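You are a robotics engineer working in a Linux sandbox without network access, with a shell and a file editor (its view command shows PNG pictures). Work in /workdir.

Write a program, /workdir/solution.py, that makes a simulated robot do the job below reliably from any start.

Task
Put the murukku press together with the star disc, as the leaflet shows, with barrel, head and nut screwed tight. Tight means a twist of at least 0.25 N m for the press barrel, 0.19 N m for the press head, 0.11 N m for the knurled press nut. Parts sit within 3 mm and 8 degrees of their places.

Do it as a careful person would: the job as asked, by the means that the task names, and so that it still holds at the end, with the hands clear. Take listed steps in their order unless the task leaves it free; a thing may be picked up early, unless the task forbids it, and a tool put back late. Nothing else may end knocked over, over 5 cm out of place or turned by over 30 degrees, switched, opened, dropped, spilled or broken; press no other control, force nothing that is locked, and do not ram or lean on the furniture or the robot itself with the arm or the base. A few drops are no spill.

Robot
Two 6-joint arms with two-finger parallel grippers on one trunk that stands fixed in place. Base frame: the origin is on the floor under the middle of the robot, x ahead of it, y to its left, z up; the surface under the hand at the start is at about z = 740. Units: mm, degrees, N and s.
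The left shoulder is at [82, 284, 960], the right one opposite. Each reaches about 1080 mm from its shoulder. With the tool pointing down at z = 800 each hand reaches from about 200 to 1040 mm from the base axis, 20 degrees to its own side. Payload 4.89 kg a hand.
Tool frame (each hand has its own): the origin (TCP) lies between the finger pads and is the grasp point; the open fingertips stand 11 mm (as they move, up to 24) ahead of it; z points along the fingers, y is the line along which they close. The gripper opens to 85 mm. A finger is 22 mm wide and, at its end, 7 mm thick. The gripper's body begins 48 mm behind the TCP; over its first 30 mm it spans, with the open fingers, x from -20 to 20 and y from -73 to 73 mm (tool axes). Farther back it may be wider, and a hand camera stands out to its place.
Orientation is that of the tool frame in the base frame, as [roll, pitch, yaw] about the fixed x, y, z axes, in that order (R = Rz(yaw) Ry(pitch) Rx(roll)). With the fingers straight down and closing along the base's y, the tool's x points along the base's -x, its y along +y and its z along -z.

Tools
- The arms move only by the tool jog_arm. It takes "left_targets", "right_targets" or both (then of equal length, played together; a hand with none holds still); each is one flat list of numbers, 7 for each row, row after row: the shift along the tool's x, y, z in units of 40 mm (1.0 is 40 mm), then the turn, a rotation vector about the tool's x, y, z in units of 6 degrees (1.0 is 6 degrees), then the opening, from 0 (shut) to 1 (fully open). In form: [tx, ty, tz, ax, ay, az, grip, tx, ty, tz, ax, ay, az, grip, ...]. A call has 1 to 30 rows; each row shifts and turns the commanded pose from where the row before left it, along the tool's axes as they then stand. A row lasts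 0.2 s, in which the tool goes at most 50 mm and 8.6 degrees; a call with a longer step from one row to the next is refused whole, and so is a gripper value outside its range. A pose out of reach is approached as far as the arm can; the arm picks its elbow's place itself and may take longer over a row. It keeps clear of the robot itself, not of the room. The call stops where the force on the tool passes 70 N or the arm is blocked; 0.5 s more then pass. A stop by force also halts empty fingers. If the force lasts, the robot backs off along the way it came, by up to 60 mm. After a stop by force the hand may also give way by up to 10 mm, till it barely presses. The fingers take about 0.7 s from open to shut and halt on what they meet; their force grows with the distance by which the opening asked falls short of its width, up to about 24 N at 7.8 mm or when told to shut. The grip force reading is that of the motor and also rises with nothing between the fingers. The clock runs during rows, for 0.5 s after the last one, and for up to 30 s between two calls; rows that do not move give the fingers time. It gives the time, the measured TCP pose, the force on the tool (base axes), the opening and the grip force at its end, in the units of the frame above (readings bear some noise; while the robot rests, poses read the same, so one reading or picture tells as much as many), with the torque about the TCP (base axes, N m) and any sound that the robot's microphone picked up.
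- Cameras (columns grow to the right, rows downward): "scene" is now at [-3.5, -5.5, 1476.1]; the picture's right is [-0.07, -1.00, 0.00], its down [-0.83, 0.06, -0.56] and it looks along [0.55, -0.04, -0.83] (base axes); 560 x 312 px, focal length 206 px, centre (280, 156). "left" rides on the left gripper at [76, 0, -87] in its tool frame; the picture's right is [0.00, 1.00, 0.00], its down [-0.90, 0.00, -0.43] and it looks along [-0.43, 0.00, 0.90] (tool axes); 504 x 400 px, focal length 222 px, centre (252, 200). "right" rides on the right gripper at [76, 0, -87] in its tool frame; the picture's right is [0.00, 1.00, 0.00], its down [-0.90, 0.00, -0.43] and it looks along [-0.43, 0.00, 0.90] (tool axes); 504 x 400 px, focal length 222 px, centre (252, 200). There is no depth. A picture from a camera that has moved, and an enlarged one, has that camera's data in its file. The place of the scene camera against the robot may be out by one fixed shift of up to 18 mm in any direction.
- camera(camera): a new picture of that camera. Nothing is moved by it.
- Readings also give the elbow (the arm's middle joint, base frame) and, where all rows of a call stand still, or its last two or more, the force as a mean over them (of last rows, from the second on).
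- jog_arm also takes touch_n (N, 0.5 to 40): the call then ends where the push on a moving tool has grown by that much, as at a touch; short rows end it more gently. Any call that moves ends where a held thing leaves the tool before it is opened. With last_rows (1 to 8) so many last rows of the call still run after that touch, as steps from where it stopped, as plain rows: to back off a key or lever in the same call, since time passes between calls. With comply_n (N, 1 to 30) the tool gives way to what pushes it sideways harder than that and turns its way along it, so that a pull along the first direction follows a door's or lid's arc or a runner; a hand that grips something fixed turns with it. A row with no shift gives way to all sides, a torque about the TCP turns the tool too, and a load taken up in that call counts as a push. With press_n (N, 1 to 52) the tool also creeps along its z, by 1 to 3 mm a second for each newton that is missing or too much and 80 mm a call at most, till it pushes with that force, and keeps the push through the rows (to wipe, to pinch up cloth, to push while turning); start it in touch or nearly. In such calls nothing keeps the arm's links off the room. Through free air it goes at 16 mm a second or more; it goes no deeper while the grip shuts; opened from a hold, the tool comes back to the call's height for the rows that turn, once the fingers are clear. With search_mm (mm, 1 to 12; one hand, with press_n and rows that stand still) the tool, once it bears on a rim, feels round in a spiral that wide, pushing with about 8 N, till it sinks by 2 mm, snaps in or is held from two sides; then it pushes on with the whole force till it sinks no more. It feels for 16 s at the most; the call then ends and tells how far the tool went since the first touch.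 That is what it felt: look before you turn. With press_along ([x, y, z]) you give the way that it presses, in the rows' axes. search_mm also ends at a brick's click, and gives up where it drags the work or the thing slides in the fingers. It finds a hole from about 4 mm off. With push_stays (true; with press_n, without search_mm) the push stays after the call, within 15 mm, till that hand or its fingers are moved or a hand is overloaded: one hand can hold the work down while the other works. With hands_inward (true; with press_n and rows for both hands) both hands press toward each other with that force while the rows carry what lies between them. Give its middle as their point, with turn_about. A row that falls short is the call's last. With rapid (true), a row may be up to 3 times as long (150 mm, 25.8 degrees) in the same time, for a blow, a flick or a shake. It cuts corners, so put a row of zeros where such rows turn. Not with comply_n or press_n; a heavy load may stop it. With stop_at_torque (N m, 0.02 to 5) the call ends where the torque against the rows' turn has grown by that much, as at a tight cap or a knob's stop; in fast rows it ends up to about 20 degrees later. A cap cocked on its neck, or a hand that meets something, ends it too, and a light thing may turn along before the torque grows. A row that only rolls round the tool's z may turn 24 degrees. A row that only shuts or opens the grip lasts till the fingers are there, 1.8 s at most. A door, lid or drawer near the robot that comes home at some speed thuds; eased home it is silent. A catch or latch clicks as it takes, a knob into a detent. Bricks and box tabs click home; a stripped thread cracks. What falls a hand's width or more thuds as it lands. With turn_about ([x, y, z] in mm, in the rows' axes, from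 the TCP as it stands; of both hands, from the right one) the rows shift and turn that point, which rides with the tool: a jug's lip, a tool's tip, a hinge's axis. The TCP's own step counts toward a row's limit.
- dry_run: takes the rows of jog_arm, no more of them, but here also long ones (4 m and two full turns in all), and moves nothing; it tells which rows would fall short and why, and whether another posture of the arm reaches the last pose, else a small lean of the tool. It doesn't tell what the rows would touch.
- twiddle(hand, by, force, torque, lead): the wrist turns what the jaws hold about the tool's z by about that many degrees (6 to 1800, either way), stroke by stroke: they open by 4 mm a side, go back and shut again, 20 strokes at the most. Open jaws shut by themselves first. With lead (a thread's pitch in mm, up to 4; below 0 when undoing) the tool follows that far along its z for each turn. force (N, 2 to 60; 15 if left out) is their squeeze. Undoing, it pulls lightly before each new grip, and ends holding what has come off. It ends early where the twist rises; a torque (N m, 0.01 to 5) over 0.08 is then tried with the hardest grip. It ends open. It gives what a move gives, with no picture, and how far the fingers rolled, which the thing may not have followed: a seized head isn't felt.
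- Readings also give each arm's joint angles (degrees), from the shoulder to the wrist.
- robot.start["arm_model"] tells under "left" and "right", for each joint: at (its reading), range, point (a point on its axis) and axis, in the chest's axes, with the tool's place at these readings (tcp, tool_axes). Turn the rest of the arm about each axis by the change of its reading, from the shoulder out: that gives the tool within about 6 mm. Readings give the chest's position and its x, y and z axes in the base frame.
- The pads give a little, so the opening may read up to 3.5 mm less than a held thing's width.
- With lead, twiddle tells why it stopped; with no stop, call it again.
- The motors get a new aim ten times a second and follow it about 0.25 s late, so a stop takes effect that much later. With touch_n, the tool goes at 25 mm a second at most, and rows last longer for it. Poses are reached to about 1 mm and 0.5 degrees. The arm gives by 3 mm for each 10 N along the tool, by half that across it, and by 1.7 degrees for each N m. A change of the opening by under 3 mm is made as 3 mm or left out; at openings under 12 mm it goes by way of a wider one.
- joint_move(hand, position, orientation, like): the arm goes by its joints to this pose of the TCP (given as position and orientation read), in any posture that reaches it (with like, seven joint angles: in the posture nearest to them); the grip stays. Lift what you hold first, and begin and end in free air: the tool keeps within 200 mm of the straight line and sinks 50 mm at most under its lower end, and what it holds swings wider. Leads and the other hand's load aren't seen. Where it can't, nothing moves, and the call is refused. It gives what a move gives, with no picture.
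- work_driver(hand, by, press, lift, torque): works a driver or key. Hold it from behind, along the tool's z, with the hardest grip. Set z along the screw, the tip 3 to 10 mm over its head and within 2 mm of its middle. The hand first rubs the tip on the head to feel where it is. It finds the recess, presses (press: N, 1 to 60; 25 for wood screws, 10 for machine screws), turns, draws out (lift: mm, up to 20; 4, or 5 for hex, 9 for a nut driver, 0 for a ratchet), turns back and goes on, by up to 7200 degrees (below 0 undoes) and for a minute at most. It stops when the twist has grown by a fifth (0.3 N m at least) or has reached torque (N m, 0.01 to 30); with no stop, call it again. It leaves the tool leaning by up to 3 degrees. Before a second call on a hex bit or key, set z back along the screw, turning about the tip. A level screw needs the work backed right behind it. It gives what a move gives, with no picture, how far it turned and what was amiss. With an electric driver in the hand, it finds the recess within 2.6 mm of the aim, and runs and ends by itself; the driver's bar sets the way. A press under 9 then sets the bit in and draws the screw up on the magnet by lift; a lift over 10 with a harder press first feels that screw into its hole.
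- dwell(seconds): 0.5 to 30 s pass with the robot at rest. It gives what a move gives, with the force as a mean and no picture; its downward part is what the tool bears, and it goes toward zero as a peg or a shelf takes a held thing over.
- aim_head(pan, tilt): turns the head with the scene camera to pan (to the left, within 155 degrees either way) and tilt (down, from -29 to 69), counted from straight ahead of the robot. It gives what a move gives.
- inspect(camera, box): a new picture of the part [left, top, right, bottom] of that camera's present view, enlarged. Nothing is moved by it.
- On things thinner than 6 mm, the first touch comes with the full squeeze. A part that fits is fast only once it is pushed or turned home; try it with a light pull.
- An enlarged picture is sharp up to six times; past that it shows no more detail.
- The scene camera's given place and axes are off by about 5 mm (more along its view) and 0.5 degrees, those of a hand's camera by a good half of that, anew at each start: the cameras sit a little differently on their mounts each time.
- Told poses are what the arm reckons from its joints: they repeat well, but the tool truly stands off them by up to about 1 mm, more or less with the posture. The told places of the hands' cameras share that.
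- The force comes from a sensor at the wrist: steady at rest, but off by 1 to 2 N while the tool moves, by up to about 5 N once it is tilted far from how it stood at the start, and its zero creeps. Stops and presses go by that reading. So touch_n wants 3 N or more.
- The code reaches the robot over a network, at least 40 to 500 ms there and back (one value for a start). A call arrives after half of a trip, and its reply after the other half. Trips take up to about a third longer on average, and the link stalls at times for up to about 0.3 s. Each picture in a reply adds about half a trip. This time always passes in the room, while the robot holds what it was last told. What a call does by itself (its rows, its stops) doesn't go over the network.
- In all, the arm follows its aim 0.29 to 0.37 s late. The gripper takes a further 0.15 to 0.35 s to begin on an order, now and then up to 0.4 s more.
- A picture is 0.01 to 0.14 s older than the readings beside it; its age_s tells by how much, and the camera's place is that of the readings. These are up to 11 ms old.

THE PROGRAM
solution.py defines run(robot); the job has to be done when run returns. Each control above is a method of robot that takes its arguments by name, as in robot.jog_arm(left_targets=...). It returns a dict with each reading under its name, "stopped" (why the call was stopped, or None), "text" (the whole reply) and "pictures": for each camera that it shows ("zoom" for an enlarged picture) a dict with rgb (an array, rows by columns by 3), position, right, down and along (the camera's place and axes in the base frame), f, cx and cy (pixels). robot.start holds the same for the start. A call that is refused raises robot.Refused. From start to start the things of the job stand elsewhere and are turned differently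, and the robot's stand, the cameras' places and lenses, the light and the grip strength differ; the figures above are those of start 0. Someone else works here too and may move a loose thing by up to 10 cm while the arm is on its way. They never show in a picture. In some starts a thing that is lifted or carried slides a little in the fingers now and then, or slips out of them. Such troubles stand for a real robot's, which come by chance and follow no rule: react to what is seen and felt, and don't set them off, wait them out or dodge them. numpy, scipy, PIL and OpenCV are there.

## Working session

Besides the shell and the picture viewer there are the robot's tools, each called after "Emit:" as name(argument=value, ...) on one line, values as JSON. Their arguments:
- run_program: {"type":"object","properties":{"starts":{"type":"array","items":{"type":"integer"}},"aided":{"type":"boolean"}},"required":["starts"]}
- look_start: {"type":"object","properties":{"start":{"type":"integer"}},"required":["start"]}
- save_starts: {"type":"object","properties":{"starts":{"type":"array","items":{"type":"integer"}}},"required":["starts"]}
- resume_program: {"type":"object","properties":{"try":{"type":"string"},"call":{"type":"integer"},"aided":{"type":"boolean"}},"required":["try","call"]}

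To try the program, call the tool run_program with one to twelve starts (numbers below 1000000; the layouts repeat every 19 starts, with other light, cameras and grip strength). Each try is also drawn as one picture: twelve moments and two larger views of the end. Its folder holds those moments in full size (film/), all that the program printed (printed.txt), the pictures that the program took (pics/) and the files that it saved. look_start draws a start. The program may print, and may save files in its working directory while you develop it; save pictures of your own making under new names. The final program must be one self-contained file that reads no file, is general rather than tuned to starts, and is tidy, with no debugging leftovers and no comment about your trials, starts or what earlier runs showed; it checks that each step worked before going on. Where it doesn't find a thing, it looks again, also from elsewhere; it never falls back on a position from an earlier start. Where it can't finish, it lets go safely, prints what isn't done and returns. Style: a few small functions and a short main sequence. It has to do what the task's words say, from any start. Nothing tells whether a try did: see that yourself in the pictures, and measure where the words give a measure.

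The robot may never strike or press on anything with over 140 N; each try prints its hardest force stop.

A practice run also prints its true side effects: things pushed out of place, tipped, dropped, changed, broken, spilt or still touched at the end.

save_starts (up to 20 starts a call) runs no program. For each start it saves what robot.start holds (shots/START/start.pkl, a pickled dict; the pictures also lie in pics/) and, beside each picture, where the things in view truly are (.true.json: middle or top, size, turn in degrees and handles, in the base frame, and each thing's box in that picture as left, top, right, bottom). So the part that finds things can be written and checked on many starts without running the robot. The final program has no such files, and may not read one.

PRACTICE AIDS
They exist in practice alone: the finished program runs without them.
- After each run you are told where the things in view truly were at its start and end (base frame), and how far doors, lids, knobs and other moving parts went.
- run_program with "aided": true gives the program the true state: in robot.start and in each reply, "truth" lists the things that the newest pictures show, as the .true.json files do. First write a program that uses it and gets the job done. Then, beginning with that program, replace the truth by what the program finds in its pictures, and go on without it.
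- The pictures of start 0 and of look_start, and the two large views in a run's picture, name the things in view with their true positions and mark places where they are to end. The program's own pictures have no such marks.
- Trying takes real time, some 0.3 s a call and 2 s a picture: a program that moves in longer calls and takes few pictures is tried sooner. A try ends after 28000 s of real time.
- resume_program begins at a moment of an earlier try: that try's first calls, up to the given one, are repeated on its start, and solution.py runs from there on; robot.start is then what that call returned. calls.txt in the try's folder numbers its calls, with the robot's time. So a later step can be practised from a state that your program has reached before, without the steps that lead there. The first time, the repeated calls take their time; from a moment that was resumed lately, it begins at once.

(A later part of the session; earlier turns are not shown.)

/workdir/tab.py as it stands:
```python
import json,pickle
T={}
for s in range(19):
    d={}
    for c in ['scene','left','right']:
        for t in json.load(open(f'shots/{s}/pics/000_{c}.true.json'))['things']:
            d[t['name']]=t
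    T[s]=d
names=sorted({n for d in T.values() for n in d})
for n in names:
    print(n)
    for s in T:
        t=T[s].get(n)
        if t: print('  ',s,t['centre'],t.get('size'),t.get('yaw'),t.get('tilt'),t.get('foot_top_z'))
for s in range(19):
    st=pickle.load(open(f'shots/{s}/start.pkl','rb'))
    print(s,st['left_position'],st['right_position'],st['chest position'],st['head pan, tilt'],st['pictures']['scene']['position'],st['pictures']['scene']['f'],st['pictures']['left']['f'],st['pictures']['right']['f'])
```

View /tmp/a.png

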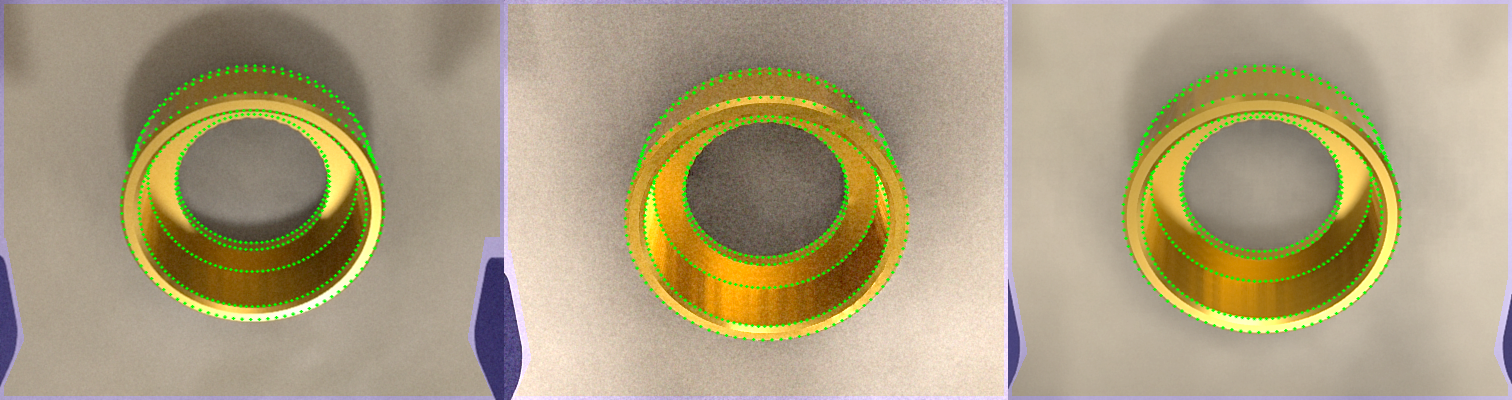

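```bash
cd /workdir && ls && wc -l dev/*.py && cat dev/geo.py dev/shapes.py
```

```text
dev
last.sh
mont.py
pics
runs
shots
solution.py
start0
tab.py
   35 dev/d1.py
   15 dev/e1.py
   13 dev/e10.py
   25 dev/e11.py
   15 dev/e12.py
   13 dev/e13.py
   17 dev/e14.py
   18 dev/e15.py
   13 dev/e16.py
   31 dev/e2.py
   14 dev/e3.py
   26 dev/e4.py
   16 dev/e5.py
   22 dev/e6.py
    9 dev/e7.py
   15 dev/e8.py
   19 dev/e9.py
   57 dev/geo.py
   76 dev/lib0.py
  122 dev/m0.py
   55 dev/off.py
   95 dev/shapes.py
    9 dev/show.py
  139 dev/vision.py
   27 dev/viz.py
  896 total
import cv2
import numpy as np
from scipy.spatial.transform import Rotation

X, Y, UP = np.eye(3)
TABLE = 740.0


class Trouble(Exception):
    """A step did not go as it should."""


# ---------------------------------------------------------------- geometry

def unit(v):
    return v / np.linalg.norm(v, axis=-1, keepdims=True)


def turn(axis, degrees=1.0):
    return Rotation.from_rotvec(np.multiply(axis, np.radians(degrees))).as_matrix()


def rotvec(R):
    return np.degrees(Rotation.from_matrix(R).as_rotvec())


def bearing(v):
    return np.degrees(np.arctan2(v[1], v[0]))


def pose(p=(0, 0, 0), R=np.eye(3)):
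    T = np.eye(4)
    T[:3, :3], T[:3, 3] = R, p
    return T


def apply(T, points):
    return points @ T[:3, :3].T + T[:3, 3]


def tilt(T):
    return np.degrees(np.arccos(np.clip(T[2, 2], -1, 1)))


def tool(azimuth, lean=0.0):
    """Tool axes with the camera towards azimuth; a positive lean points the fingers that way."""
    return turn(UP, azimuth) @ np.diag([1.0, -1.0, -1.0]) @ turn(Y, lean)


def fingertip(width):
    """How far the fingertips stand ahead of the TCP at this opening."""
    return np.sqrt(57.15 ** 2 - (width / 2 - 6) ** 2) - 32.97


def box(x, y, z):
    return np.array([[a, b, c] for a in x for b in y for c in z], float)


# ---------------------------------------------------------------- the parts

class Outline:
    """A circle (given its radius) or a polygon round the origin, as evenly spaced points."""

    def __init__(self, shape, spacing):
        if np.isscalar(shape):
            angles = np.linspace(0, 2 * np.pi, 90, endpoint=False)
            shape = shape * np.c_[np.cos(angles), np.sin(angles)]
        corners = np.array([*shape, shape[0]]) @ [1, 1j]
        run = np.r_[0, np.cumsum(np.abs(np.diff(corners)))]
        at = np.linspace(0, run[-1], max(16, int(run[-1] / spacing)), endpoint=False) + 0.4
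        self.points = np.interp(at, run, corners)
        self.along = np.interp(at + 0.3, run, corners) - np.interp(at - 0.3, run, corners)
        self.along /= np.abs(self.along)
        self.size = np.abs(self.points).max()
        order = np.argsort(np.angle(self.points))
        self.polar = np.angle(self.points[order]), np.abs(self.points[order])

    def beyond(self, xy):
        return np.abs(xy) - np.interp(np.angle(xy), *self.polar)


class Piece:
    """An outline drawn up from height low to high, perhaps with a hole through it."""

    def __init__(self, colour, low, high, outer, hole=None, x=0.0, spacing=2.0):
        self.colour, self.low, self.high, self.x, self.spacing = colour, low, high, x, spacing
        self.outer = Outline(outer, spacing)
        self.hole = None if hole is None else Outline(hole, spacing / 1.5)
        rims = [(o, z) for o in (self.outer, self.hole) if o for z in (low, high)]
        self.points = np.vstack([np.c_[o.points.real + x, o.points.imag, 0 * o.points.real + z] for o, z in rims])
        self.along = np.vstack([np.c_[o.along.real, o.along.imag, 0 * o.along.real] for o, _ in rims])

    def edges(self, eye):
        """Points and directions of the rims and of the side contours seen from eye."""
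        o = self.outer
        facing = ((eye[0] - self.x + 1j * eye[1] - o.points) / o.along).imag
        i = np.flatnonzero(facing * np.roll(facing, -1) < 0)
        j = (i + 1) % len(facing)
        xy = (o.points[i] * facing[j] - o.points[j] * facing[i]) / (facing[j] - facing[i])
        heights = np.arange(self.low + 1, self.high - 0.9, self.spacing)
        sides = np.array([[p.real + self.x, p.imag, z] for p in xy for z in heights]).reshape(-1, 3)
        return np.vstack([self.points, sides]), np.vstack([self.along, np.tile(UP, (len(sides), 1))])

    def hides(self, points, eye):
        ray = unit(eye - points)
        bounds = (np.array([[self.low + 0.1], [self.high - 0.1]]) - points[:, 2]) / (ray[:, 2] + 1e-9)
        near, far = np.maximum(bounds.min(0), 0.3), np.minimum(bounds.max(0), 150)
        start, step = points[:, :2] @ [1, 1j] - self.x, ray[:, :2] @ [1, 1j]
        closest = np.clip(-(start / step).real, near, far)
        xy = start + step * np.array([near, closest, far])
        hidden = (far > near) & (self.outer.beyond(xy).min(0) < -0.3)
        return hidden & (self.hole.beyond(xy).max(0) > 0.3) if self.hole else hidden


class Part:
    """Pieces on a common axis z, with the origin at the middle of the part's foot."""

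    def __init__(self, name, pieces, period=None):
        self.name, self.pieces, self.period = name, pieces, period
        self.points = np.vstack([piece.points for piece in pieces])
        self.middle = (self.points.min(0) + self.points.max(0)) / 2
        self.size = np.linalg.norm(self.points - self.middle, axis=1).max()

    def edges(self, T, eye, others=()):
        """Visible edge points, their directions (both in the part's frame) and colours."""
        found = [piece.edges(apply(np.linalg.inv(T), eye)) for piece in self.pieces]
        points, along = (np.vstack(column) for column in zip(*found))
        colours = np.repeat([piece.colour for piece in self.pieces], [len(p) for p, _ in found])
        seen = np.ones(len(points), bool)
        for part, place in [(self, T), *others]:
            back = np.linalg.inv(place)
            for piece in part.pieces:
                seen &= ~piece.hides(apply(back @ T, points), apply(back, eye))
        return points[seen], along[seen], colours[seen]


BRASS, RED, PALE = range(3)
STAR = [((9.5, 4.6)[k % 2] * turn(UP, 30 * k)[:2, 0]) for k in range(12)]
ARM = [(59, 4), (56, 7), (8, 11), (-7, 11), (-10, 10), (-11, 7)]
ARM = ARM + [(x, -y) for x, y in reversed(ARM)]

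RING = Part("ring", [Piece(BRASS, 0.6, 3.6, 28.3, 18), Piece(BRASS, 3.6, 17.3, 28.3, 24.5)])
DISC = Part("star disc", [Piece(BRASS, 0, 2, 23.5, STAR)], period=60)
BARREL = Part("barrel", [Piece(PALE, 0, 90, 24, 22)])
PISTON = Part("piston", [Piece(PALE, 0, 18, 20.5), Piece(PALE, 18, 30, 8)])
HEAD = Part("head", [Piece(BRASS, 0, 12, 28.5, 24.5), Piece(BRASS, 12, 16, 28.5), Piece(BRASS, 16, 26, 10.5),
                     Piece(PALE, 26, 62, 6.5), Piece(PALE, 62, 66, 11), Piece(PALE, 66, 78, 5), Piece(PALE, 78, 90, 3)])
CRANK = Part("crank", [Piece(PALE, 0, 12, ARM, 5.4), Piece(PALE, 12, 38, 3.1, x=51.5)], period=360)
WASHER = Part("washer", [Piece(PALE, 0, 2, 9, 3.6)])
NUT = Part("nut", [Piece(BRASS, 0, 11, 11), Piece(BRASS, 11, 14, 9.5)])
GRIP = Part("grip", [Piece(RED, 0, 28, 8.8, 3.7)])
```

```bash
cd /workdir && cat dev/vision.py dev/off.py dev/m0.py dev/d1.py
```

```text
# ---------------------------------------------------------------- seeing

class Picture:
    """A camera picture, reduced to the direction and strength of its edges beside each colour."""

    def __init__(self, shot, hand, error, covers=()):
        self.shot, self.hand, self.covers = shot, hand, covers
        self.mount(error)
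        self.maps = {}

    def mount(self, error):
        """Place the camera, given the error of its mount (shift and turn in the tool's axes)."""
        R, shot = self.hand[:3, :3], self.shot
        self.eye = shot["position"] + R @ error[:3]
        self.axes = np.array([shot["right"], shot["down"], shot["along"]]) @ turn(R @ error[3:]).T

    def project(self, points):
        """Pixel positions as complex numbers."""
        q = (points - self.eye) @ self.axes.T
        centre = self.shot["cx"] - 0.5 + 1j * (self.shot["cy"] - 0.5)
        return centre + self.shot["f"] * (q[..., 0] + 1j * q[..., 1]) / np.maximum(q[..., 2], 5)

    def scale(self, point):
        return self.shot["f"] / max((point - self.eye) @ self.axes[2], 5)

    def edge_maps(self, blur):
        """For each colour the edges' doubled direction as a complex number, then where the view is free."""
        blur = round(blur * 2) / 2
        if blur not in self.maps:
            rgb = cv2.GaussianBlur(self.shot["rgb"].astype(np.float32), (0, 0), blur)
            light = np.log(rgb + 15)
            slope = (cv2.Sobel(light, -1, 1, 0) + 1j * cv2.Sobel(light, -1, 0, 1)) * blur / 8
            around = np.ones((2 * int(2 * blur) + 1,) * 2, np.uint8)
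            r, g, b = np.moveaxis(rgb, 2, 0) + 2
            masks = [((g - b) / r - 0.33) / 0.12, ((r - g) / r - 0.48) / 0.12, (b / r - 0.5) / 0.15]
            brass, red, pale = (cv2.dilate(np.clip(m, 0, 1), around) for m in masks)
            free = np.pad(np.ones(np.subtract(r.shape, 4), np.uint8), 2)
            for cover in self.covers:
                uv = self.project(cover)
                cv2.fillConvexPoly(free, cv2.convexHull(np.c_[uv.real, uv.imag].astype(np.int32)), 0)
            free = cv2.erode(free, around)
            gates = [brass, red, pale * (1 - 0.7 * np.maximum(brass, red))]
            layers = []
            for gate, shading in zip(gates, (0.2, 0.5, 1.0)):
                mixed = slope - (1 - shading) * slope.mean(2, keepdims=True)
                strength = np.sqrt((np.abs(mixed) ** 2).sum(2)) + 1e-6
                edges = (mixed ** 2).sum(2) / strength / (cv2.dilate(strength, around) + 0.03)
                layers.append(edges * free * (0.15 + 0.85 * gate))
            self.maps[blur] = np.array(layers + [free], np.complex64)
        return self.maps[blur]

    def sample(self, blur, layers, uv):
        maps = self.edge_maps(blur)
        u = np.clip(np.rint(uv.real).astype(int), 0, maps.shape[2] - 1)
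        v = np.clip(np.rint(uv.imag).astype(int), 0, maps.shape[1] - 1)
        return maps[layers, v, u]

    def outline(self, part, T, others=()):
        """A part's visible edge points, their pixels, their normals in the picture and their colours."""
        points, along, colours = part.edges(T, self.eye, others)
        uv = self.project(apply(T, points))
        normals = 1j * (self.project(apply(T, points + 0.1 * along)) - uv) + 1e-9
        return points, uv, normals / np.abs(normals), colours


def nudge(T, change, about):
    """T shifted by change[:3] and turned by change[3:] about one of its own points."""
    centre = apply(T, about)
    return pose(centre + change[:3], turn(change[3:])) @ pose(-centre) @ T


def edge_offsets(picture, part, T, reach, others=()):
    """Where the picture's edges lie off the part's outline, within about reach mm."""
    scale = picture.scale(apply(T, part.middle))
    blur, spread = np.clip(reach * scale / 2.5, 1, 3), max(reach * scale, 1.2)
    points, uv, normals, colours = picture.outline(part, T, others)
    steps = np.linspace(-2.5, 2.5, 21) * spread
    found = picture.sample(blur, colours[:, None], uv[:, None] + normals[:, None] * steps)
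    match = np.maximum((found / normals[:, None] ** 2).real, 0)
    weights = match ** 3 * np.exp(-0.5 * (steps / spread) ** 2)
    total = weights.sum(1) + 1e-6
    free = picture.sample(blur, -1, uv).real > 0
    support = (match * np.exp(-0.5 * (steps / spread) ** 2)).max(1)
    return points[free], normals[free], (weights @ steps / total)[free], support[free], scale


def slopes(function, size):
    return np.array([(function(0.01 * step) - function(-0.01 * step)) / 0.02 for step in np.eye(size)]).T


def fit(part, T, pictures, doubt, others=(), reach=2.5):
    """Pull a part's pose onto the pictures' edges; returns it with the share of the outline that is borne out.

    doubt holds how far T may be off: three shifts in mm and three turns in degrees."""
    first, change, prior = T, np.zeros(6), np.diag(1 / np.square(doubt))
    for reach in np.r_[np.geomspace(reach, 0.4, 9), 0.35, 0.35, 0.35]:
        T, A, b, supports = nudge(first, change, part.middle), prior.copy(), -prior @ change, []
        for picture in pictures:
            points, normals, offsets, support, scale = edge_offsets(picture, part, T, reach, others)
            J = slopes(lambda d: (picture.project(apply(nudge(first, change + d, part.middle), points)) / normals).real, 6)
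            weighted = J.T * support ** 2 / (4 * (reach * scale) ** 2 + 4)
            A, b = A + weighted @ J, b + 1.5 * weighted @ offsets
            supports.append(support)
        change = change + np.linalg.solve(A, b)
    supports = np.concatenate(supports)
    return nudge(first, change, part.middle), supports.sum() / (len(supports) + 10)


def calibrate(part, T, pictures):
    """The error of a hand camera's mount, from pictures of one resting part taken with the hand turned."""
    state = np.zeros(12)
    prior = np.diag(1 / np.square([3, 3, 3, 0.4, 0.4, 0.4, 5, 5, 1.5, 0.3, 0.3, 0.3]))

    def across(picture, points, normals, state):
        picture.mount(state[:6])
        return (picture.project(apply(nudge(T, state[6:], part.middle), points)) / normals).real

    for reach in np.r_[np.geomspace(3, 0.4, 14), [0.35] * 6]:
        A, b = prior.copy(), -prior @ state
        for picture in pictures:
            picture.mount(state[:6])
            points, normals, offsets, support, scale = edge_offsets(picture, part, nudge(T, state[6:], part.middle), reach)
            J = slopes(lambda d: across(picture, points, normals, state + d), 12)
            weighted = J.T * support ** 2 / (4 * (reach * scale) ** 2 + 4)
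            A, b = A + weighted @ J, b + 1.5 * weighted @ offsets
        state = state + np.linalg.solve(A, b)
    return state[:6], nudge(T, state[6:], part.middle)


def finger_covers(hand, width):
    """Corner points of the two fingers and the palm, for leaving them out of a picture."""
    tip, boxes = fingertip(width), [box((-20, 20), (-60, 60), (-48, -70))]
    for side in (-1, 1):
        y = side * (width / 2 + np.array([0, 7, 14, 33]))
        boxes.append(np.vstack([box((-11, 11), y[:2], (tip,)), box((-11, 11), y[[0, 2]], (tip - 6, tip - 40))]))
        boxes.append(np.vstack([box((-14, 14), y[[0, 3]], (tip - 38,)), box((-20, 20), (side * 8, side * 72), (-65,))]))
    return [apply(hand, corners) for corners in boxes]

import pickle,sys,time,glob
for f in ('geo','shapes','vision'): exec(open(f'/workdir/dev/{f}.py').read())
sys.path.insert(0,'/workdir/dev'); from viz import tile,rect
np.set_printoptions(precision=2,suppress=True,linewidth=200)
NAMES={'press ring':RING,'star disc':DISC,'press barrel':BARREL,'press piston':PISTON,'press head':HEAD,'press crank':CRANK,'press washer':WASHER,'knurled press nut':NUT,'crank grip':GRIP}
def load(run): return pickle.load(open(f'/workdir/runs/{run}/shots.pkl','rb'))
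def P(s,err=np.zeros(6)):
    H=pose(*s['pose']); return Picture(s,H,err,finger_covers(H,s.get('opening',85)))
def draw(pic,items,gain=None,z=1):
    im=pic.shot['rgb'][...,::-1].astype(np.float32)/255
    im=(np.clip(im/np.percentile(im,99),0,1)**.7*255).astype(np.uint8); im=cv2.resize(im,None,fx=z,fy=z,interpolation=cv2.INTER_CUBIC)
    fr=cv2.resize(pic.edge_maps(1)[-1].real,None,fx=z,fy=z)<.5; im[fr,0]=np.minimum(255,im[fr,0].astype(int)+60)
    for part,T,*o in items:
        _,uv,n,c=pic.outline(part,T,*o)
        for p in uv: cv2.circle(im,(int(((p.real+.5)*z-.5)*8),int(((p.imag+.5)*z-.5)*8)),8,(0,255,0),-1,cv2.LINE_AA,3)
    return im
def calib(S,hand):
    C=[s for s in S if s['tag']=='calib' and s['hand']==hand]
    c=np.array(C[-1]['truth']['press ring']['centre']); C=[s for s in C if np.allclose(s['truth']['press ring']['centre'],c,atol=1.1)]
    pics=[P(s) for s in C]
    e,T=calibrate(RING,pose(c-[0,0,9]),pics); return e,T,c,pics
def rh_map(part,items,layer,rr,hh,x0=0):
    """mean edge response of circles (r,h); items = [(pic,T)]"""
    a=np.linspace(0,2*np.pi,120,endpoint=False); M=np.zeros((len(hh),len(rr)))
    for pic,T in items:
        for i,h in enumerate(hh):
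            Q=np.stack([x0+rr[:,None]*np.cos(a),rr[:,None]*np.sin(a),np.full((len(rr),len(a)),h)],-1)
            uv=pic.project(apply(T,Q)); n=1j*(np.roll(uv,-1,1)-np.roll(uv,1,1)); n/=abs(n)+1e-9
            M[i]+=(np.maximum((pic.sample(1,layer,uv)/n**2).real,0)**2).mean(1)
    return M/len(items)
def show_rh(M,rr,hh,part,z=6):
    im=cv2.applyColorMap((M/M.max()*255).astype(np.uint8),cv2.COLORMAP_INFERNO); st=rr[1]-rr[0]
    im=cv2.resize(im,None,fx=z,fy=z,interpolation=cv2.INTER_CUBIC)[::-1].copy(); H=im.shape[0]
    f=lambda r,h:(int(((r-rr[0])/st+.5)*z),int(H-((h-hh[0])/st+.5)*z))
    for p in part.pieces:
        if p.x==0: cv2.rectangle(im,f(p.hole.size if p.hole else 0,p.low),f(p.outer.size,p.high),(0,255,0),1)
    return im
def offsets(part,items):
    """mean outward offset (mm) per rim"""
    out={}
    for pic,T in items:
        pts,n,o,s,sc=edge_offsets(pic,part,T,.6)
        for p,oo,ss,nn in zip(pts,o,s,n):
            for k,pc in enumerate(part.pieces):
                xy=np.array([p[0]-pc.x+1j*p[1]])
                for nm,ol in (('out',pc.outer),('in',pc.hole)):
                    if ol and abs(ol.beyond(xy)[0])<.15 and pc.low-.01<=p[2]<=pc.high+.01:
                        key=(k,nm,'lo' if abs(p[2]-pc.low)<.01 else 'hi' if abs(p[2]-pc.high)<.01 else 'side')
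                        rad=np.array([xy[0].real,xy[0].imag,0])/abs(xy[0]); u0=pic.project(apply(T,p))
                        j=[((pic.project(apply(T,p+.1*d))-u0)/nn).real/.1 for d in (rad,UP)]
                        out.setdefault(key,[]).append((*j,oo,ss))
    for key,v in sorted(out.items()):
        v=np.array(v); w=v[:,3]**2; J=v[:,:2]
        sol=np.linalg.solve((J.T*w)@J+np.eye(2)*w.sum()*.05,(J.T*w)@v[:,2])
        print('  ',part.name,key,len(v),'support %.2f'%v[:,3].mean(),'dr,dz',sol)
import pickle, time
import numpy as np
from scipy.spatial.transform import Rotation
np.set_printoptions(precision=1,suppress=True,linewidth=200)
UP = np.array([0.0, 0.0, 1.0])

class Trouble(Exception):
    pass

def unit(v):
    return v / np.linalg.norm(v, axis=-1, keepdims=True)

def turn(axis, degrees):
    return Rotation.from_rotvec(np.asarray(axis, float) * np.radians(degrees)).as_matrix()

def rotvec(R):
    return np.degrees(Rotation.from_matrix(R).as_rotvec())

def tool(azimuth, lean=0.0):
    """Tool axes with the camera towards azimuth; a positive lean points the fingers that way."""
    return turn(UP, azimuth) @ np.diag([1.0, -1.0, -1.0]) @ turn([0, 1, 0], lean)

def reach(width):
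    return np.sqrt(57.15 ** 2 - (width / 2 - 6) ** 2) - 32.97

class Arm:
    def __init__(self, bot, side):
        self.bot, self.side = bot, side
        self.model = {k: np.array(v, float) for k, v in bot.robot.start["arm_model"][side].items()}
        self.chest = np.array(bot.state["chest position"], float)
        self.width = 85.0
        self.sense = np.sign(self.model["axis"][6] @ self.model["tool_axes"][2])

    def read(self, name):
        return np.array(self.bot.state[f"{self.side}_{name}"], float)

    @property
    def p(self):
        return self.read("position")

    @property
    def R(self):
        return Rotation.from_euler("xyz", self.read("orientation"), degrees=True).as_matrix()

    def links(self, q):
        R, t, points, axes = np.eye(3), self.chest, [], []
        for point, axis, change in zip(self.model["point"], self.model["axis"], q - self.model["at"]):
            points.append(R @ point + t)
            axes.append(R @ axis)
            R = R @ turn(axis, change)
            t = points[-1] - R @ point
        return np.array(points), np.array(axes), R @ self.model["tcp"] + t, R @ self.model["tool_axes"].T

    def solve(self, p, R):
        q = np.array([0, 15, 0, 90, 105, 90, 0.0])
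        for _ in range(40):
            points, axes, tcp, frame = self.links(q)
            error = np.r_[(p - tcp) / 300, R[:, 2] - frame[:, 2]]
            if np.abs(error).max() < 1e-3:
                q[6] = self.sense * np.degrees(np.arctan2(R[:, 0] @ frame[:, 1], R[:, 0] @ frame[:, 0]))
                low, high = self.model["range"].T
                return q if np.all((q >= low) & (q <= high)) else None
            J = np.c_[np.cross(axes, tcp - points) / 300, np.cross(axes, frame[:, 2])][:6].T
            step = np.degrees(np.linalg.solve(J.T @ J + 1e-3 * np.eye(6), J.T @ error))
            q[:6] += step * min(1, 20 / np.abs(step).max())
        return None

    def jog(self, rows, **options):
        rows = [[*np.divide(shift, 40), *np.divide(spin, 6), self.width / 85] for shift, spin in rows]
        for i in range(0, len(rows), 30):
            reply = self.bot.call("jog_arm", **{f"{self.side}_targets": np.ravel(rows[i:i + 30]).tolist()}, **options)
            if reply["stopped"]:
                return reply["stopped"]

    def go(self, p=None, R=None, step=45, **options):
        p0, R0 = self.p, self.R
        p, R = p0 if p is None else np.array(p,float), R0 if R is None else R
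        q = self.solve(p, R)
        if q is None:
            raise Trouble("pose out of reach")
        roll = self.sense * (q[6] - self.read("joint angles")[6])
        swing = rotvec(R0.T @ R @ turn(UP, -roll))
        n = int(max(np.linalg.norm(p - p0) / step, (np.linalg.norm(swing) + abs(roll)) / 8.3)) + 1
        frames = [R0 @ turn(swing, i / n) @ turn(UP, roll * i / n) for i in range(n + 1)]
        s=self.jog([(a.T @ (p - p0) / n, rotvec(a.T @ b)) for a, b in zip(frames, frames[1:])], **options)
        self.say('go err %s %.1f'%(self.p-p,np.linalg.norm(rotvec(R.T@self.R))))
        return s

    def open(self, width):
        self.width = width
        self.jog([(np.zeros(3), np.zeros(3))]); self.say('grip')
        return float(self.read("opening"))

    def roll(self, degrees, rate, **options):
        n = int(np.ceil(abs(degrees) / rate))
        s=self.jog([(np.zeros(3), UP * degrees / n)] * n, **options); self.say('roll %.0f'%degrees); return s

    def say(self,what):
        s=self.bot.state; print('[%.0f]'%s['time'],self.side[0],what,self.p,'q7 %.0f'%self.read('joint angles')[6],'F',self.read('contact_force'),'T',s[self.side+'_ft_torque'],'op',self.read('opening'),(s['stopped'] or '')[:70],' | '.join(l for l in s['text'].split('\n') if not l.startswith(('right','left','chest','head pan','time','stopped'))))

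class Bot:
    def __init__(self, robot):
        self.robot, self.state = robot, dict(robot.start)
        self.truth={}; self.shots=[]
        self.left, self.right = Arm(self, "left"), Arm(self, "right")
        for a in (self.left,self.right): a.width=0 if a.read('grip_force')>10 else min(85,float(a.read('opening')))
    def call(self, name, **arguments):
        reply = getattr(self.robot, name)(**arguments)
        self.state.update(reply)
        for t in reply.get('truth') or []: self.truth[t['name']]=t
        return reply
    def tr(self,name,cam='scene'):
        if cam: self.call('camera',camera=cam)
        t=self.truth[name]; print('   truth',name,t['centre'],'yaw',t['yaw'],'tilt',t['tilt']); return np.array(t['centre'])
    def zoom(s,a,P,rad,tag=''):
        c,A,f,cx,cy=a.p+a.R@[76,0,-87],a.R@np.array([[0,1,0],[-.9025,0,-.4306],[-.4306,0,.9025]]).T,222.1,252,200
        q=A.T@(np.array(P)-c); u,v=cx+f*q[0]/q[2],cy+f*q[1]/q[2]; r=f*rad/q[2]
        W,H=2*cx,2*cy
        box=[int(max(0,u-r*W/H)),int(max(0,v-r)),int(min(W,u+r*W/H)),int(min(H,v+r))]
        pic=dict(s.call('inspect',camera=a.side,box=box)['pictures']['zoom']); pic.update(tag=tag,hand=a.side,truth=dict(s.truth),pose=(a.p,a.R),opening=float(a.read('opening')))
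        s.shots.append(pic); return pic
    def save(s): pickle.dump(s.shots,open('shots.pkl','wb'))
def snap(b,a,box,tag):
    r=b.call('inspect',camera=a.side,box=box) if box else b.call('camera',camera=a.side)
    pic=dict(r['pictures']['zoom' if box else a.side]); pic.update(tag=tag,hand=a.side,truth=dict(b.truth),pose=(a.p,a.R),opening=float(a.read('opening'))); b.shots.append(pic)
def run(robot):
    b=Bot(robot); L,R=b.left,b.right
    Arm.say=lambda s,w:None
    for t in robot.start['truth']: b.truth[t['name']]=t
    for a,y in ((L,170),(R,-250)):
        for x,z,le in ((680,1030,-3),(450,1000,10)):
            a.go([x,y,z],tool(180,le))
            snap(b,a,None,'full')
            for box in ([0,0,302,240],[202,0,504,240]): snap(b,a,box,'over')
    def close(a,name):
        t=b.truth.get(name)
        if t is None: print('missing',name); return
        C=np.array(t['centre']); rad=max(t['size'])*.5+22; top=min(t['foot_top_z'][1],805) if t['tilt']!=0 else t['foot_top_z'][1]
        for le in (0,15,28):
            T=tool(180,le); P=C+[0,0,top-C[2]+25]-T[:,2]*20
            q=[a.solve(P+s*T[:,1],T) for s in (-35,35)]
            if all(k is not None and k[3]<157 for k in q): break
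        a.go([a.p[0],a.p[1],max(P[2],830 if a is R else 880)]); a.go([P[0],P[1]-35,a.p[2]],T)
        for s in (-35,35):
            a.go(P+s*T[:,1],T); b.zoom(a,C,rad,name)
    def calib(a):
        C=np.array(b.truth['press ring']['centre'])
        a.go([C[0],C[1],900],tool(180))
        for az,dz in ((100,45),(100,100),(190,100),(190,45),(280,45),(280,100)):
            a.go(C+[0,0,dz],tool(az if a is L else 360-az)); C=np.array(b.truth['press ring']['centre']); b.zoom(a,C,45,'calib')
        a.go([C[0],C[1],900],tool(180))
    R.go([500,-290,830],tool(180))
    for n in ('star disc','press washer','press head','press barrel','press piston'): close(L,n)
    L.go(L.p*[1,1,0]+[0,0,900]); calib(L); L.go([500,250,950])
    for n in ('press crank','knurled press nut','crank grip'): close(R,n)
    R.go(R.p*[1,1,0]+[0,0,830]); R.go([500,-290,830],tool(180)); calib(R)
    b.save()
```

```bash
cd /workdir && python3 tab.py 2>&1 | head -60; cat dev/viz.py dev/show.py; nproc; free -g; ls runs | tail -8
```

```text
crank grip
   0 [309.0, -326.0, 754.0] [18.0, 17.0, 28.0] -150.0 0 [740.0, 768.0]
   1 [541.0, -384.0, 762.0] [18.0, 17.0, 28.0] -49.0 0 [748.0, 776.0]
   2 [529.0, -321.0, 762.0] [18.0, 17.0, 28.0] -76.0 0 [748.0, 776.0]
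   3 [435.0, -480.0, 754.0] [18.0, 17.0, 28.0] 106.0 0 [740.0, 768.0]
   4 [599.0, -299.0, 762.0] [18.0, 17.0, 28.0] -172.0 0 [748.0, 776.0]
   5 [698.0, -296.0, 762.0] [18.0, 17.0, 28.0] 166.0 0 [748.0, 776.0]
   6 [287.0, -292.0, 762.0] [18.0, 17.0, 28.0] 13.0 0 [748.0, 776.0]
   7 [410.0, -283.0, 762.0] [18.0, 17.0, 28.0] 105.0 0 [748.0, 776.0]
   9 [595.0, -509.0, 754.0] [18.0, 17.0, 28.0] -82.0 0 [740.0, 768.0]
   10 [636.0, -339.0, 754.0] [18.0, 17.0, 28.0] -153.0 0 [740.0, 768.0]
   11 [506.0, -335.0, 762.0] [18.0, 17.0, 28.0] -106.0 0 [748.0, 776.0]
   12 [636.0, -318.0, 754.0] [18.0, 17.0, 28.0] -178.0 0 [740.0, 768.0]
   13 [649.0, -410.0, 762.0] [18.0, 17.0, 28.0] -148.0 0 [748.0, 776.0]
   14 [763.0, -275.0, 762.0] [18.0, 17.0, 28.0] 89.0 0 [748.0, 776.0]
   15 [487.0, -322.0, 762.0] [18.0, 17.0, 28.0] 148.0 0 [748.0, 776.0]
   16 [326.0, -315.0, 762.0] [18.0, 17.0, 28.0] 149.0 0 [748.0, 776.0]
   17 [454.0, -427.0, 754.0] [18.0, 17.0, 28.0] 2.0 0 [740.0, 768.0]
   18 [565.0, -281.0, 762.0] [18.0, 17.0, 28.0] -127.0 0 [748.0, 776.0]
knurled press nut
   0 [595.0, -342.0, 757.0] [22.0, 22.0, 18.0] 47.0 0 [748.0, 766.0]
   1 [455.0, -377.0, 757.0] [22.0, 22.0, 18.0] 95.0 0 [748.0, 766.0]
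   2 [625.0, -342.0, 757.0] [22.0, 22.0, 18.0] 163.0 0 [748.0, 766.0]
   3 [468.0, -353.0, 757.0] [22.0, 22.0, 18.0] -82.0 0 [748.0, 766.0]
   4 [327.0, -305.0, 757.0] [22.0, 22.0, 18.0] -71.0 0 [748.0, 766.0]
   5 [489.0, -333.0, 757.0] [22.0, 22.0, 18.0] 35.0 0 [748.0, 766.0]
   6 [497.0, -281.0, 757.0] [22.0, 22.0, 18.0] 83.0 0 [748.0, 766.0]
   7 [342.0, -279.0, 757.0] [22.0, 22.0, 18.0] -144.0 0 [748.0, 766.0]
   8 [490.0, -315.0, 757.0] [22.0, 22.0, 18.0] -71.0 0 [748.0, 766.0]
   9 [528.0, -526.0, 749.0] [22.0, 22.0, 18.0] 37.0 0 [740.0, 758.0]
   10 [399.0, -275.0, 757.0] [22.0, 22.0, 18.0] 97.0 0 [748.0, 766.0]
   11 [673.0, -378.0, 757.0] [22.0, 22.0, 18.0] 126.0 0 [748.0, 766.0]
   12 [426.0, -321.0, 757.0] [22.0, 22.0, 18.0] 127.0 0 [748.0, 766.0]
   14 [502.0, -297.0, 749.0] [22.0, 22.0, 18.0] -111.0 0 [740.0, 758.0]
   15 [688.0, -282.0, 757.0] [22.0, 22.0, 18.0] 51.0 0 [748.0, 766.0]
   16 [553.0, -252.0, 757.0] [22.0, 22.0, 18.0] -3.0 0 [748.0, 766.0]
   17 [567.0, -297.0, 757.0] [22.0, 22.0, 18.0] 142.0 0 [748.0, 766.0]
   18 [524.0, -273.0, 757.0] [22.0, 22.0, 18.0] 141.0 0 [748.0, 766.0]
murukku press leaflet
   0 [789.0, 207.0, 873.0] [420.0, 193.0, 265.0] -95.0 0 [740.0, 1005.0]
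   1 [751.0, 145.0, 873.0] [420.0, 193.0, 265.0] -86.0 0 [740.0, 1005.0]
   2 [968.0, 188.0, 873.0] [420.0, 193.0, 265.0] -90.0 0 [740.0, 1005.0]
   3 [731.0, 146.0, 873.0] [420.0, 193.0, 265.0] -98.0 0 [740.0, 1005.0]
   4 [758.0, 232.0, 873.0] [420.0, 193.0, 265.0] -93.0 0 [740.0, 1005.0]
   5 [854.0, 223.0, 873.0] [420.0, 193.0, 265.0] -86.0 0 [740.0, 1005.0]
   6 [745.0, 170.0, 873.0] [420.0, 193.0, 265.0] -87.0 0 [740.0, 1005.0]
   7 [754.0, 163.0, 873.0] [420.0, 193.0, 265.0] -91.0 0 [740.0, 1005.0]
   8 [762.0, 199.0, 873.0] [420.0, 193.0, 265.0] -93.0 0 [740.0, 1005.0]
   9 [771.0, 41.0, 873.0] [420.0, 193.0, 265.0] -95.0 0 [740.0, 1005.0]
   10 [782.0, 201.0, 873.0] [420.0, 193.0, 265.0] -90.0 0 [740.0, 1005.0]
   11 [827.0, 218.0, 873.0] [420.0, 193.0, 265.0] -93.0 0 [740.0, 1005.0]
   12 [783.0, 205.0, 873.0] [420.0, 193.0, 265.0] -92.0 0 [740.0, 1005.0]
   13 [834.0, 129.0, 873.0] [420.0, 193.0, 265.0] -86.0 0 [740.0, 1005.0]
   14 [1001.0, 195.0, 873.0] [420.0, 193.0, 265.0] -82.0 0 [740.0, 1005.0]
   16 [747.0, 214.0, 873.0] [420.0, 193.0, 265.0] -90.0 0 [740.0, 1005.0]
   17 [841.0, 197.0, 873.0] [420.0, 193.0, 265.0] -89.0 0 [740.0, 1005.0]
   18 [756.0, 207.0, 873.0] [420.0, 193.0, 265.0] -91.0 0 [740.0, 1005.0]
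press barrel
   0 [604.0, 335.0, 772.0] [48.0, 48.0, 90.0] -165.0 90 [748.0, 796.0]
   1 [500.0, 207.0, 772.0] [48.0, 48.0, 90.0] -111.0 90 [743.0, 800.0]
import numpy as np, cv2, pickle
def proj(pic,P):
    q=(np.asarray(P,float)-pic['position'])@np.array([pic['right'],pic['down'],pic['along']]).T
    return np.stack([pic['cx']+pic['f']*q[...,0]/q[...,2],pic['cy']+pic['f']*q[...,1]/q[...,2]],-1)
def ray(pic,u,v):
    d=pic['along']+(u-pic['cx'])/pic['f']*pic['right']+(v-pic['cy'])/pic['f']*pic['down']; return d/np.linalg.norm(d)
def tri(obs):
    A=np.zeros((3,3));b=np.zeros(3)
    for pic,u,v in obs:
        d=ray(pic,u,v);M=np.eye(3)-np.outer(d,d);A+=M;b+=M@pic['position']
    return np.linalg.solve(A,b)
def rect(pic,O,ex,ey,xr,yr,s=10,grid=5,gain=1.3):
    xs=np.arange(xr[0],xr[1],1/s);ys=np.arange(yr[0],yr[1],1/s)
    P=np.array(O)+xs[None,:,None]*np.array(ex)+ys[:,None,None]*np.array(ey)
    uv=(proj(pic,P)-.5).astype(np.float32)
    im=cv2.remap(np.ascontiguousarray(pic['rgb'][...,::-1]),uv[...,0],uv[...,1],cv2.INTER_CUBIC)
    im=np.clip(im*gain,0,255).astype(np.uint8); o=im.copy()
    for x in range(int(np.ceil(xr[0]/grid))*grid,int(xr[1]),grid):
        X=int(round((x-xr[0])*s));cv2.line(o,(X,0),(X,9999),(0,255,0),1);cv2.putText(im,str(x),(X+1,10),0,.35,(255,255,255))
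    for y in range(int(np.ceil(yr[0]/grid))*grid,int(yr[1]),grid):
        Y=int(round((y-yr[0])*s));cv2.line(o,(0,Y),(9999,Y),(0,255,0),1);cv2.putText(im,str(y),(1,Y-1),0,.35,(255,255,255))
    return cv2.addWeighted(im,.75,o,.25,0)
def tile(ims,cols):
    h=max(i.shape[0] for i in ims);w=max(i.shape[1] for i in ims)
    M=np.zeros((h*((len(ims)+cols-1)//cols),w*cols,3),np.uint8)
    for k,i in enumerate(ims): M[(k//cols)*h:(k//cols)*h+i.shape[0],(k%cols)*w:(k%cols)*w+i.shape[1]]=i
    return M
import sys; sys.path.insert(0,'/workdir/dev')
from viz import *
# show.py cols scale tagfilter run...
cols,sc,tags=int(sys.argv[1]),float(sys.argv[2]),sys.argv[3].split(',')
ims=[]
for r in sys.argv[4:]:
    for p in pickle.load(open(f'/workdir/runs/{r}/shots.pkl','rb')):
        if any(t in p['tag'] for t in tags): ims.append(cv2.resize(np.ascontiguousarray(p['rgb'][...,::-1]),None,fx=sc,fy=sc,interpolation=cv2.INTER_AREA))
cv2.imwrite('/tmp/a.png',tile(ims,cols))
2
               total        used        free      shared  buff/cache   available
Mem:               3           0           3           0           0           3
Swap:              0           0           0
022_start0
023_start0
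024_start0
025_start0
026_start0
027_start2
027_start3
027_start9
```

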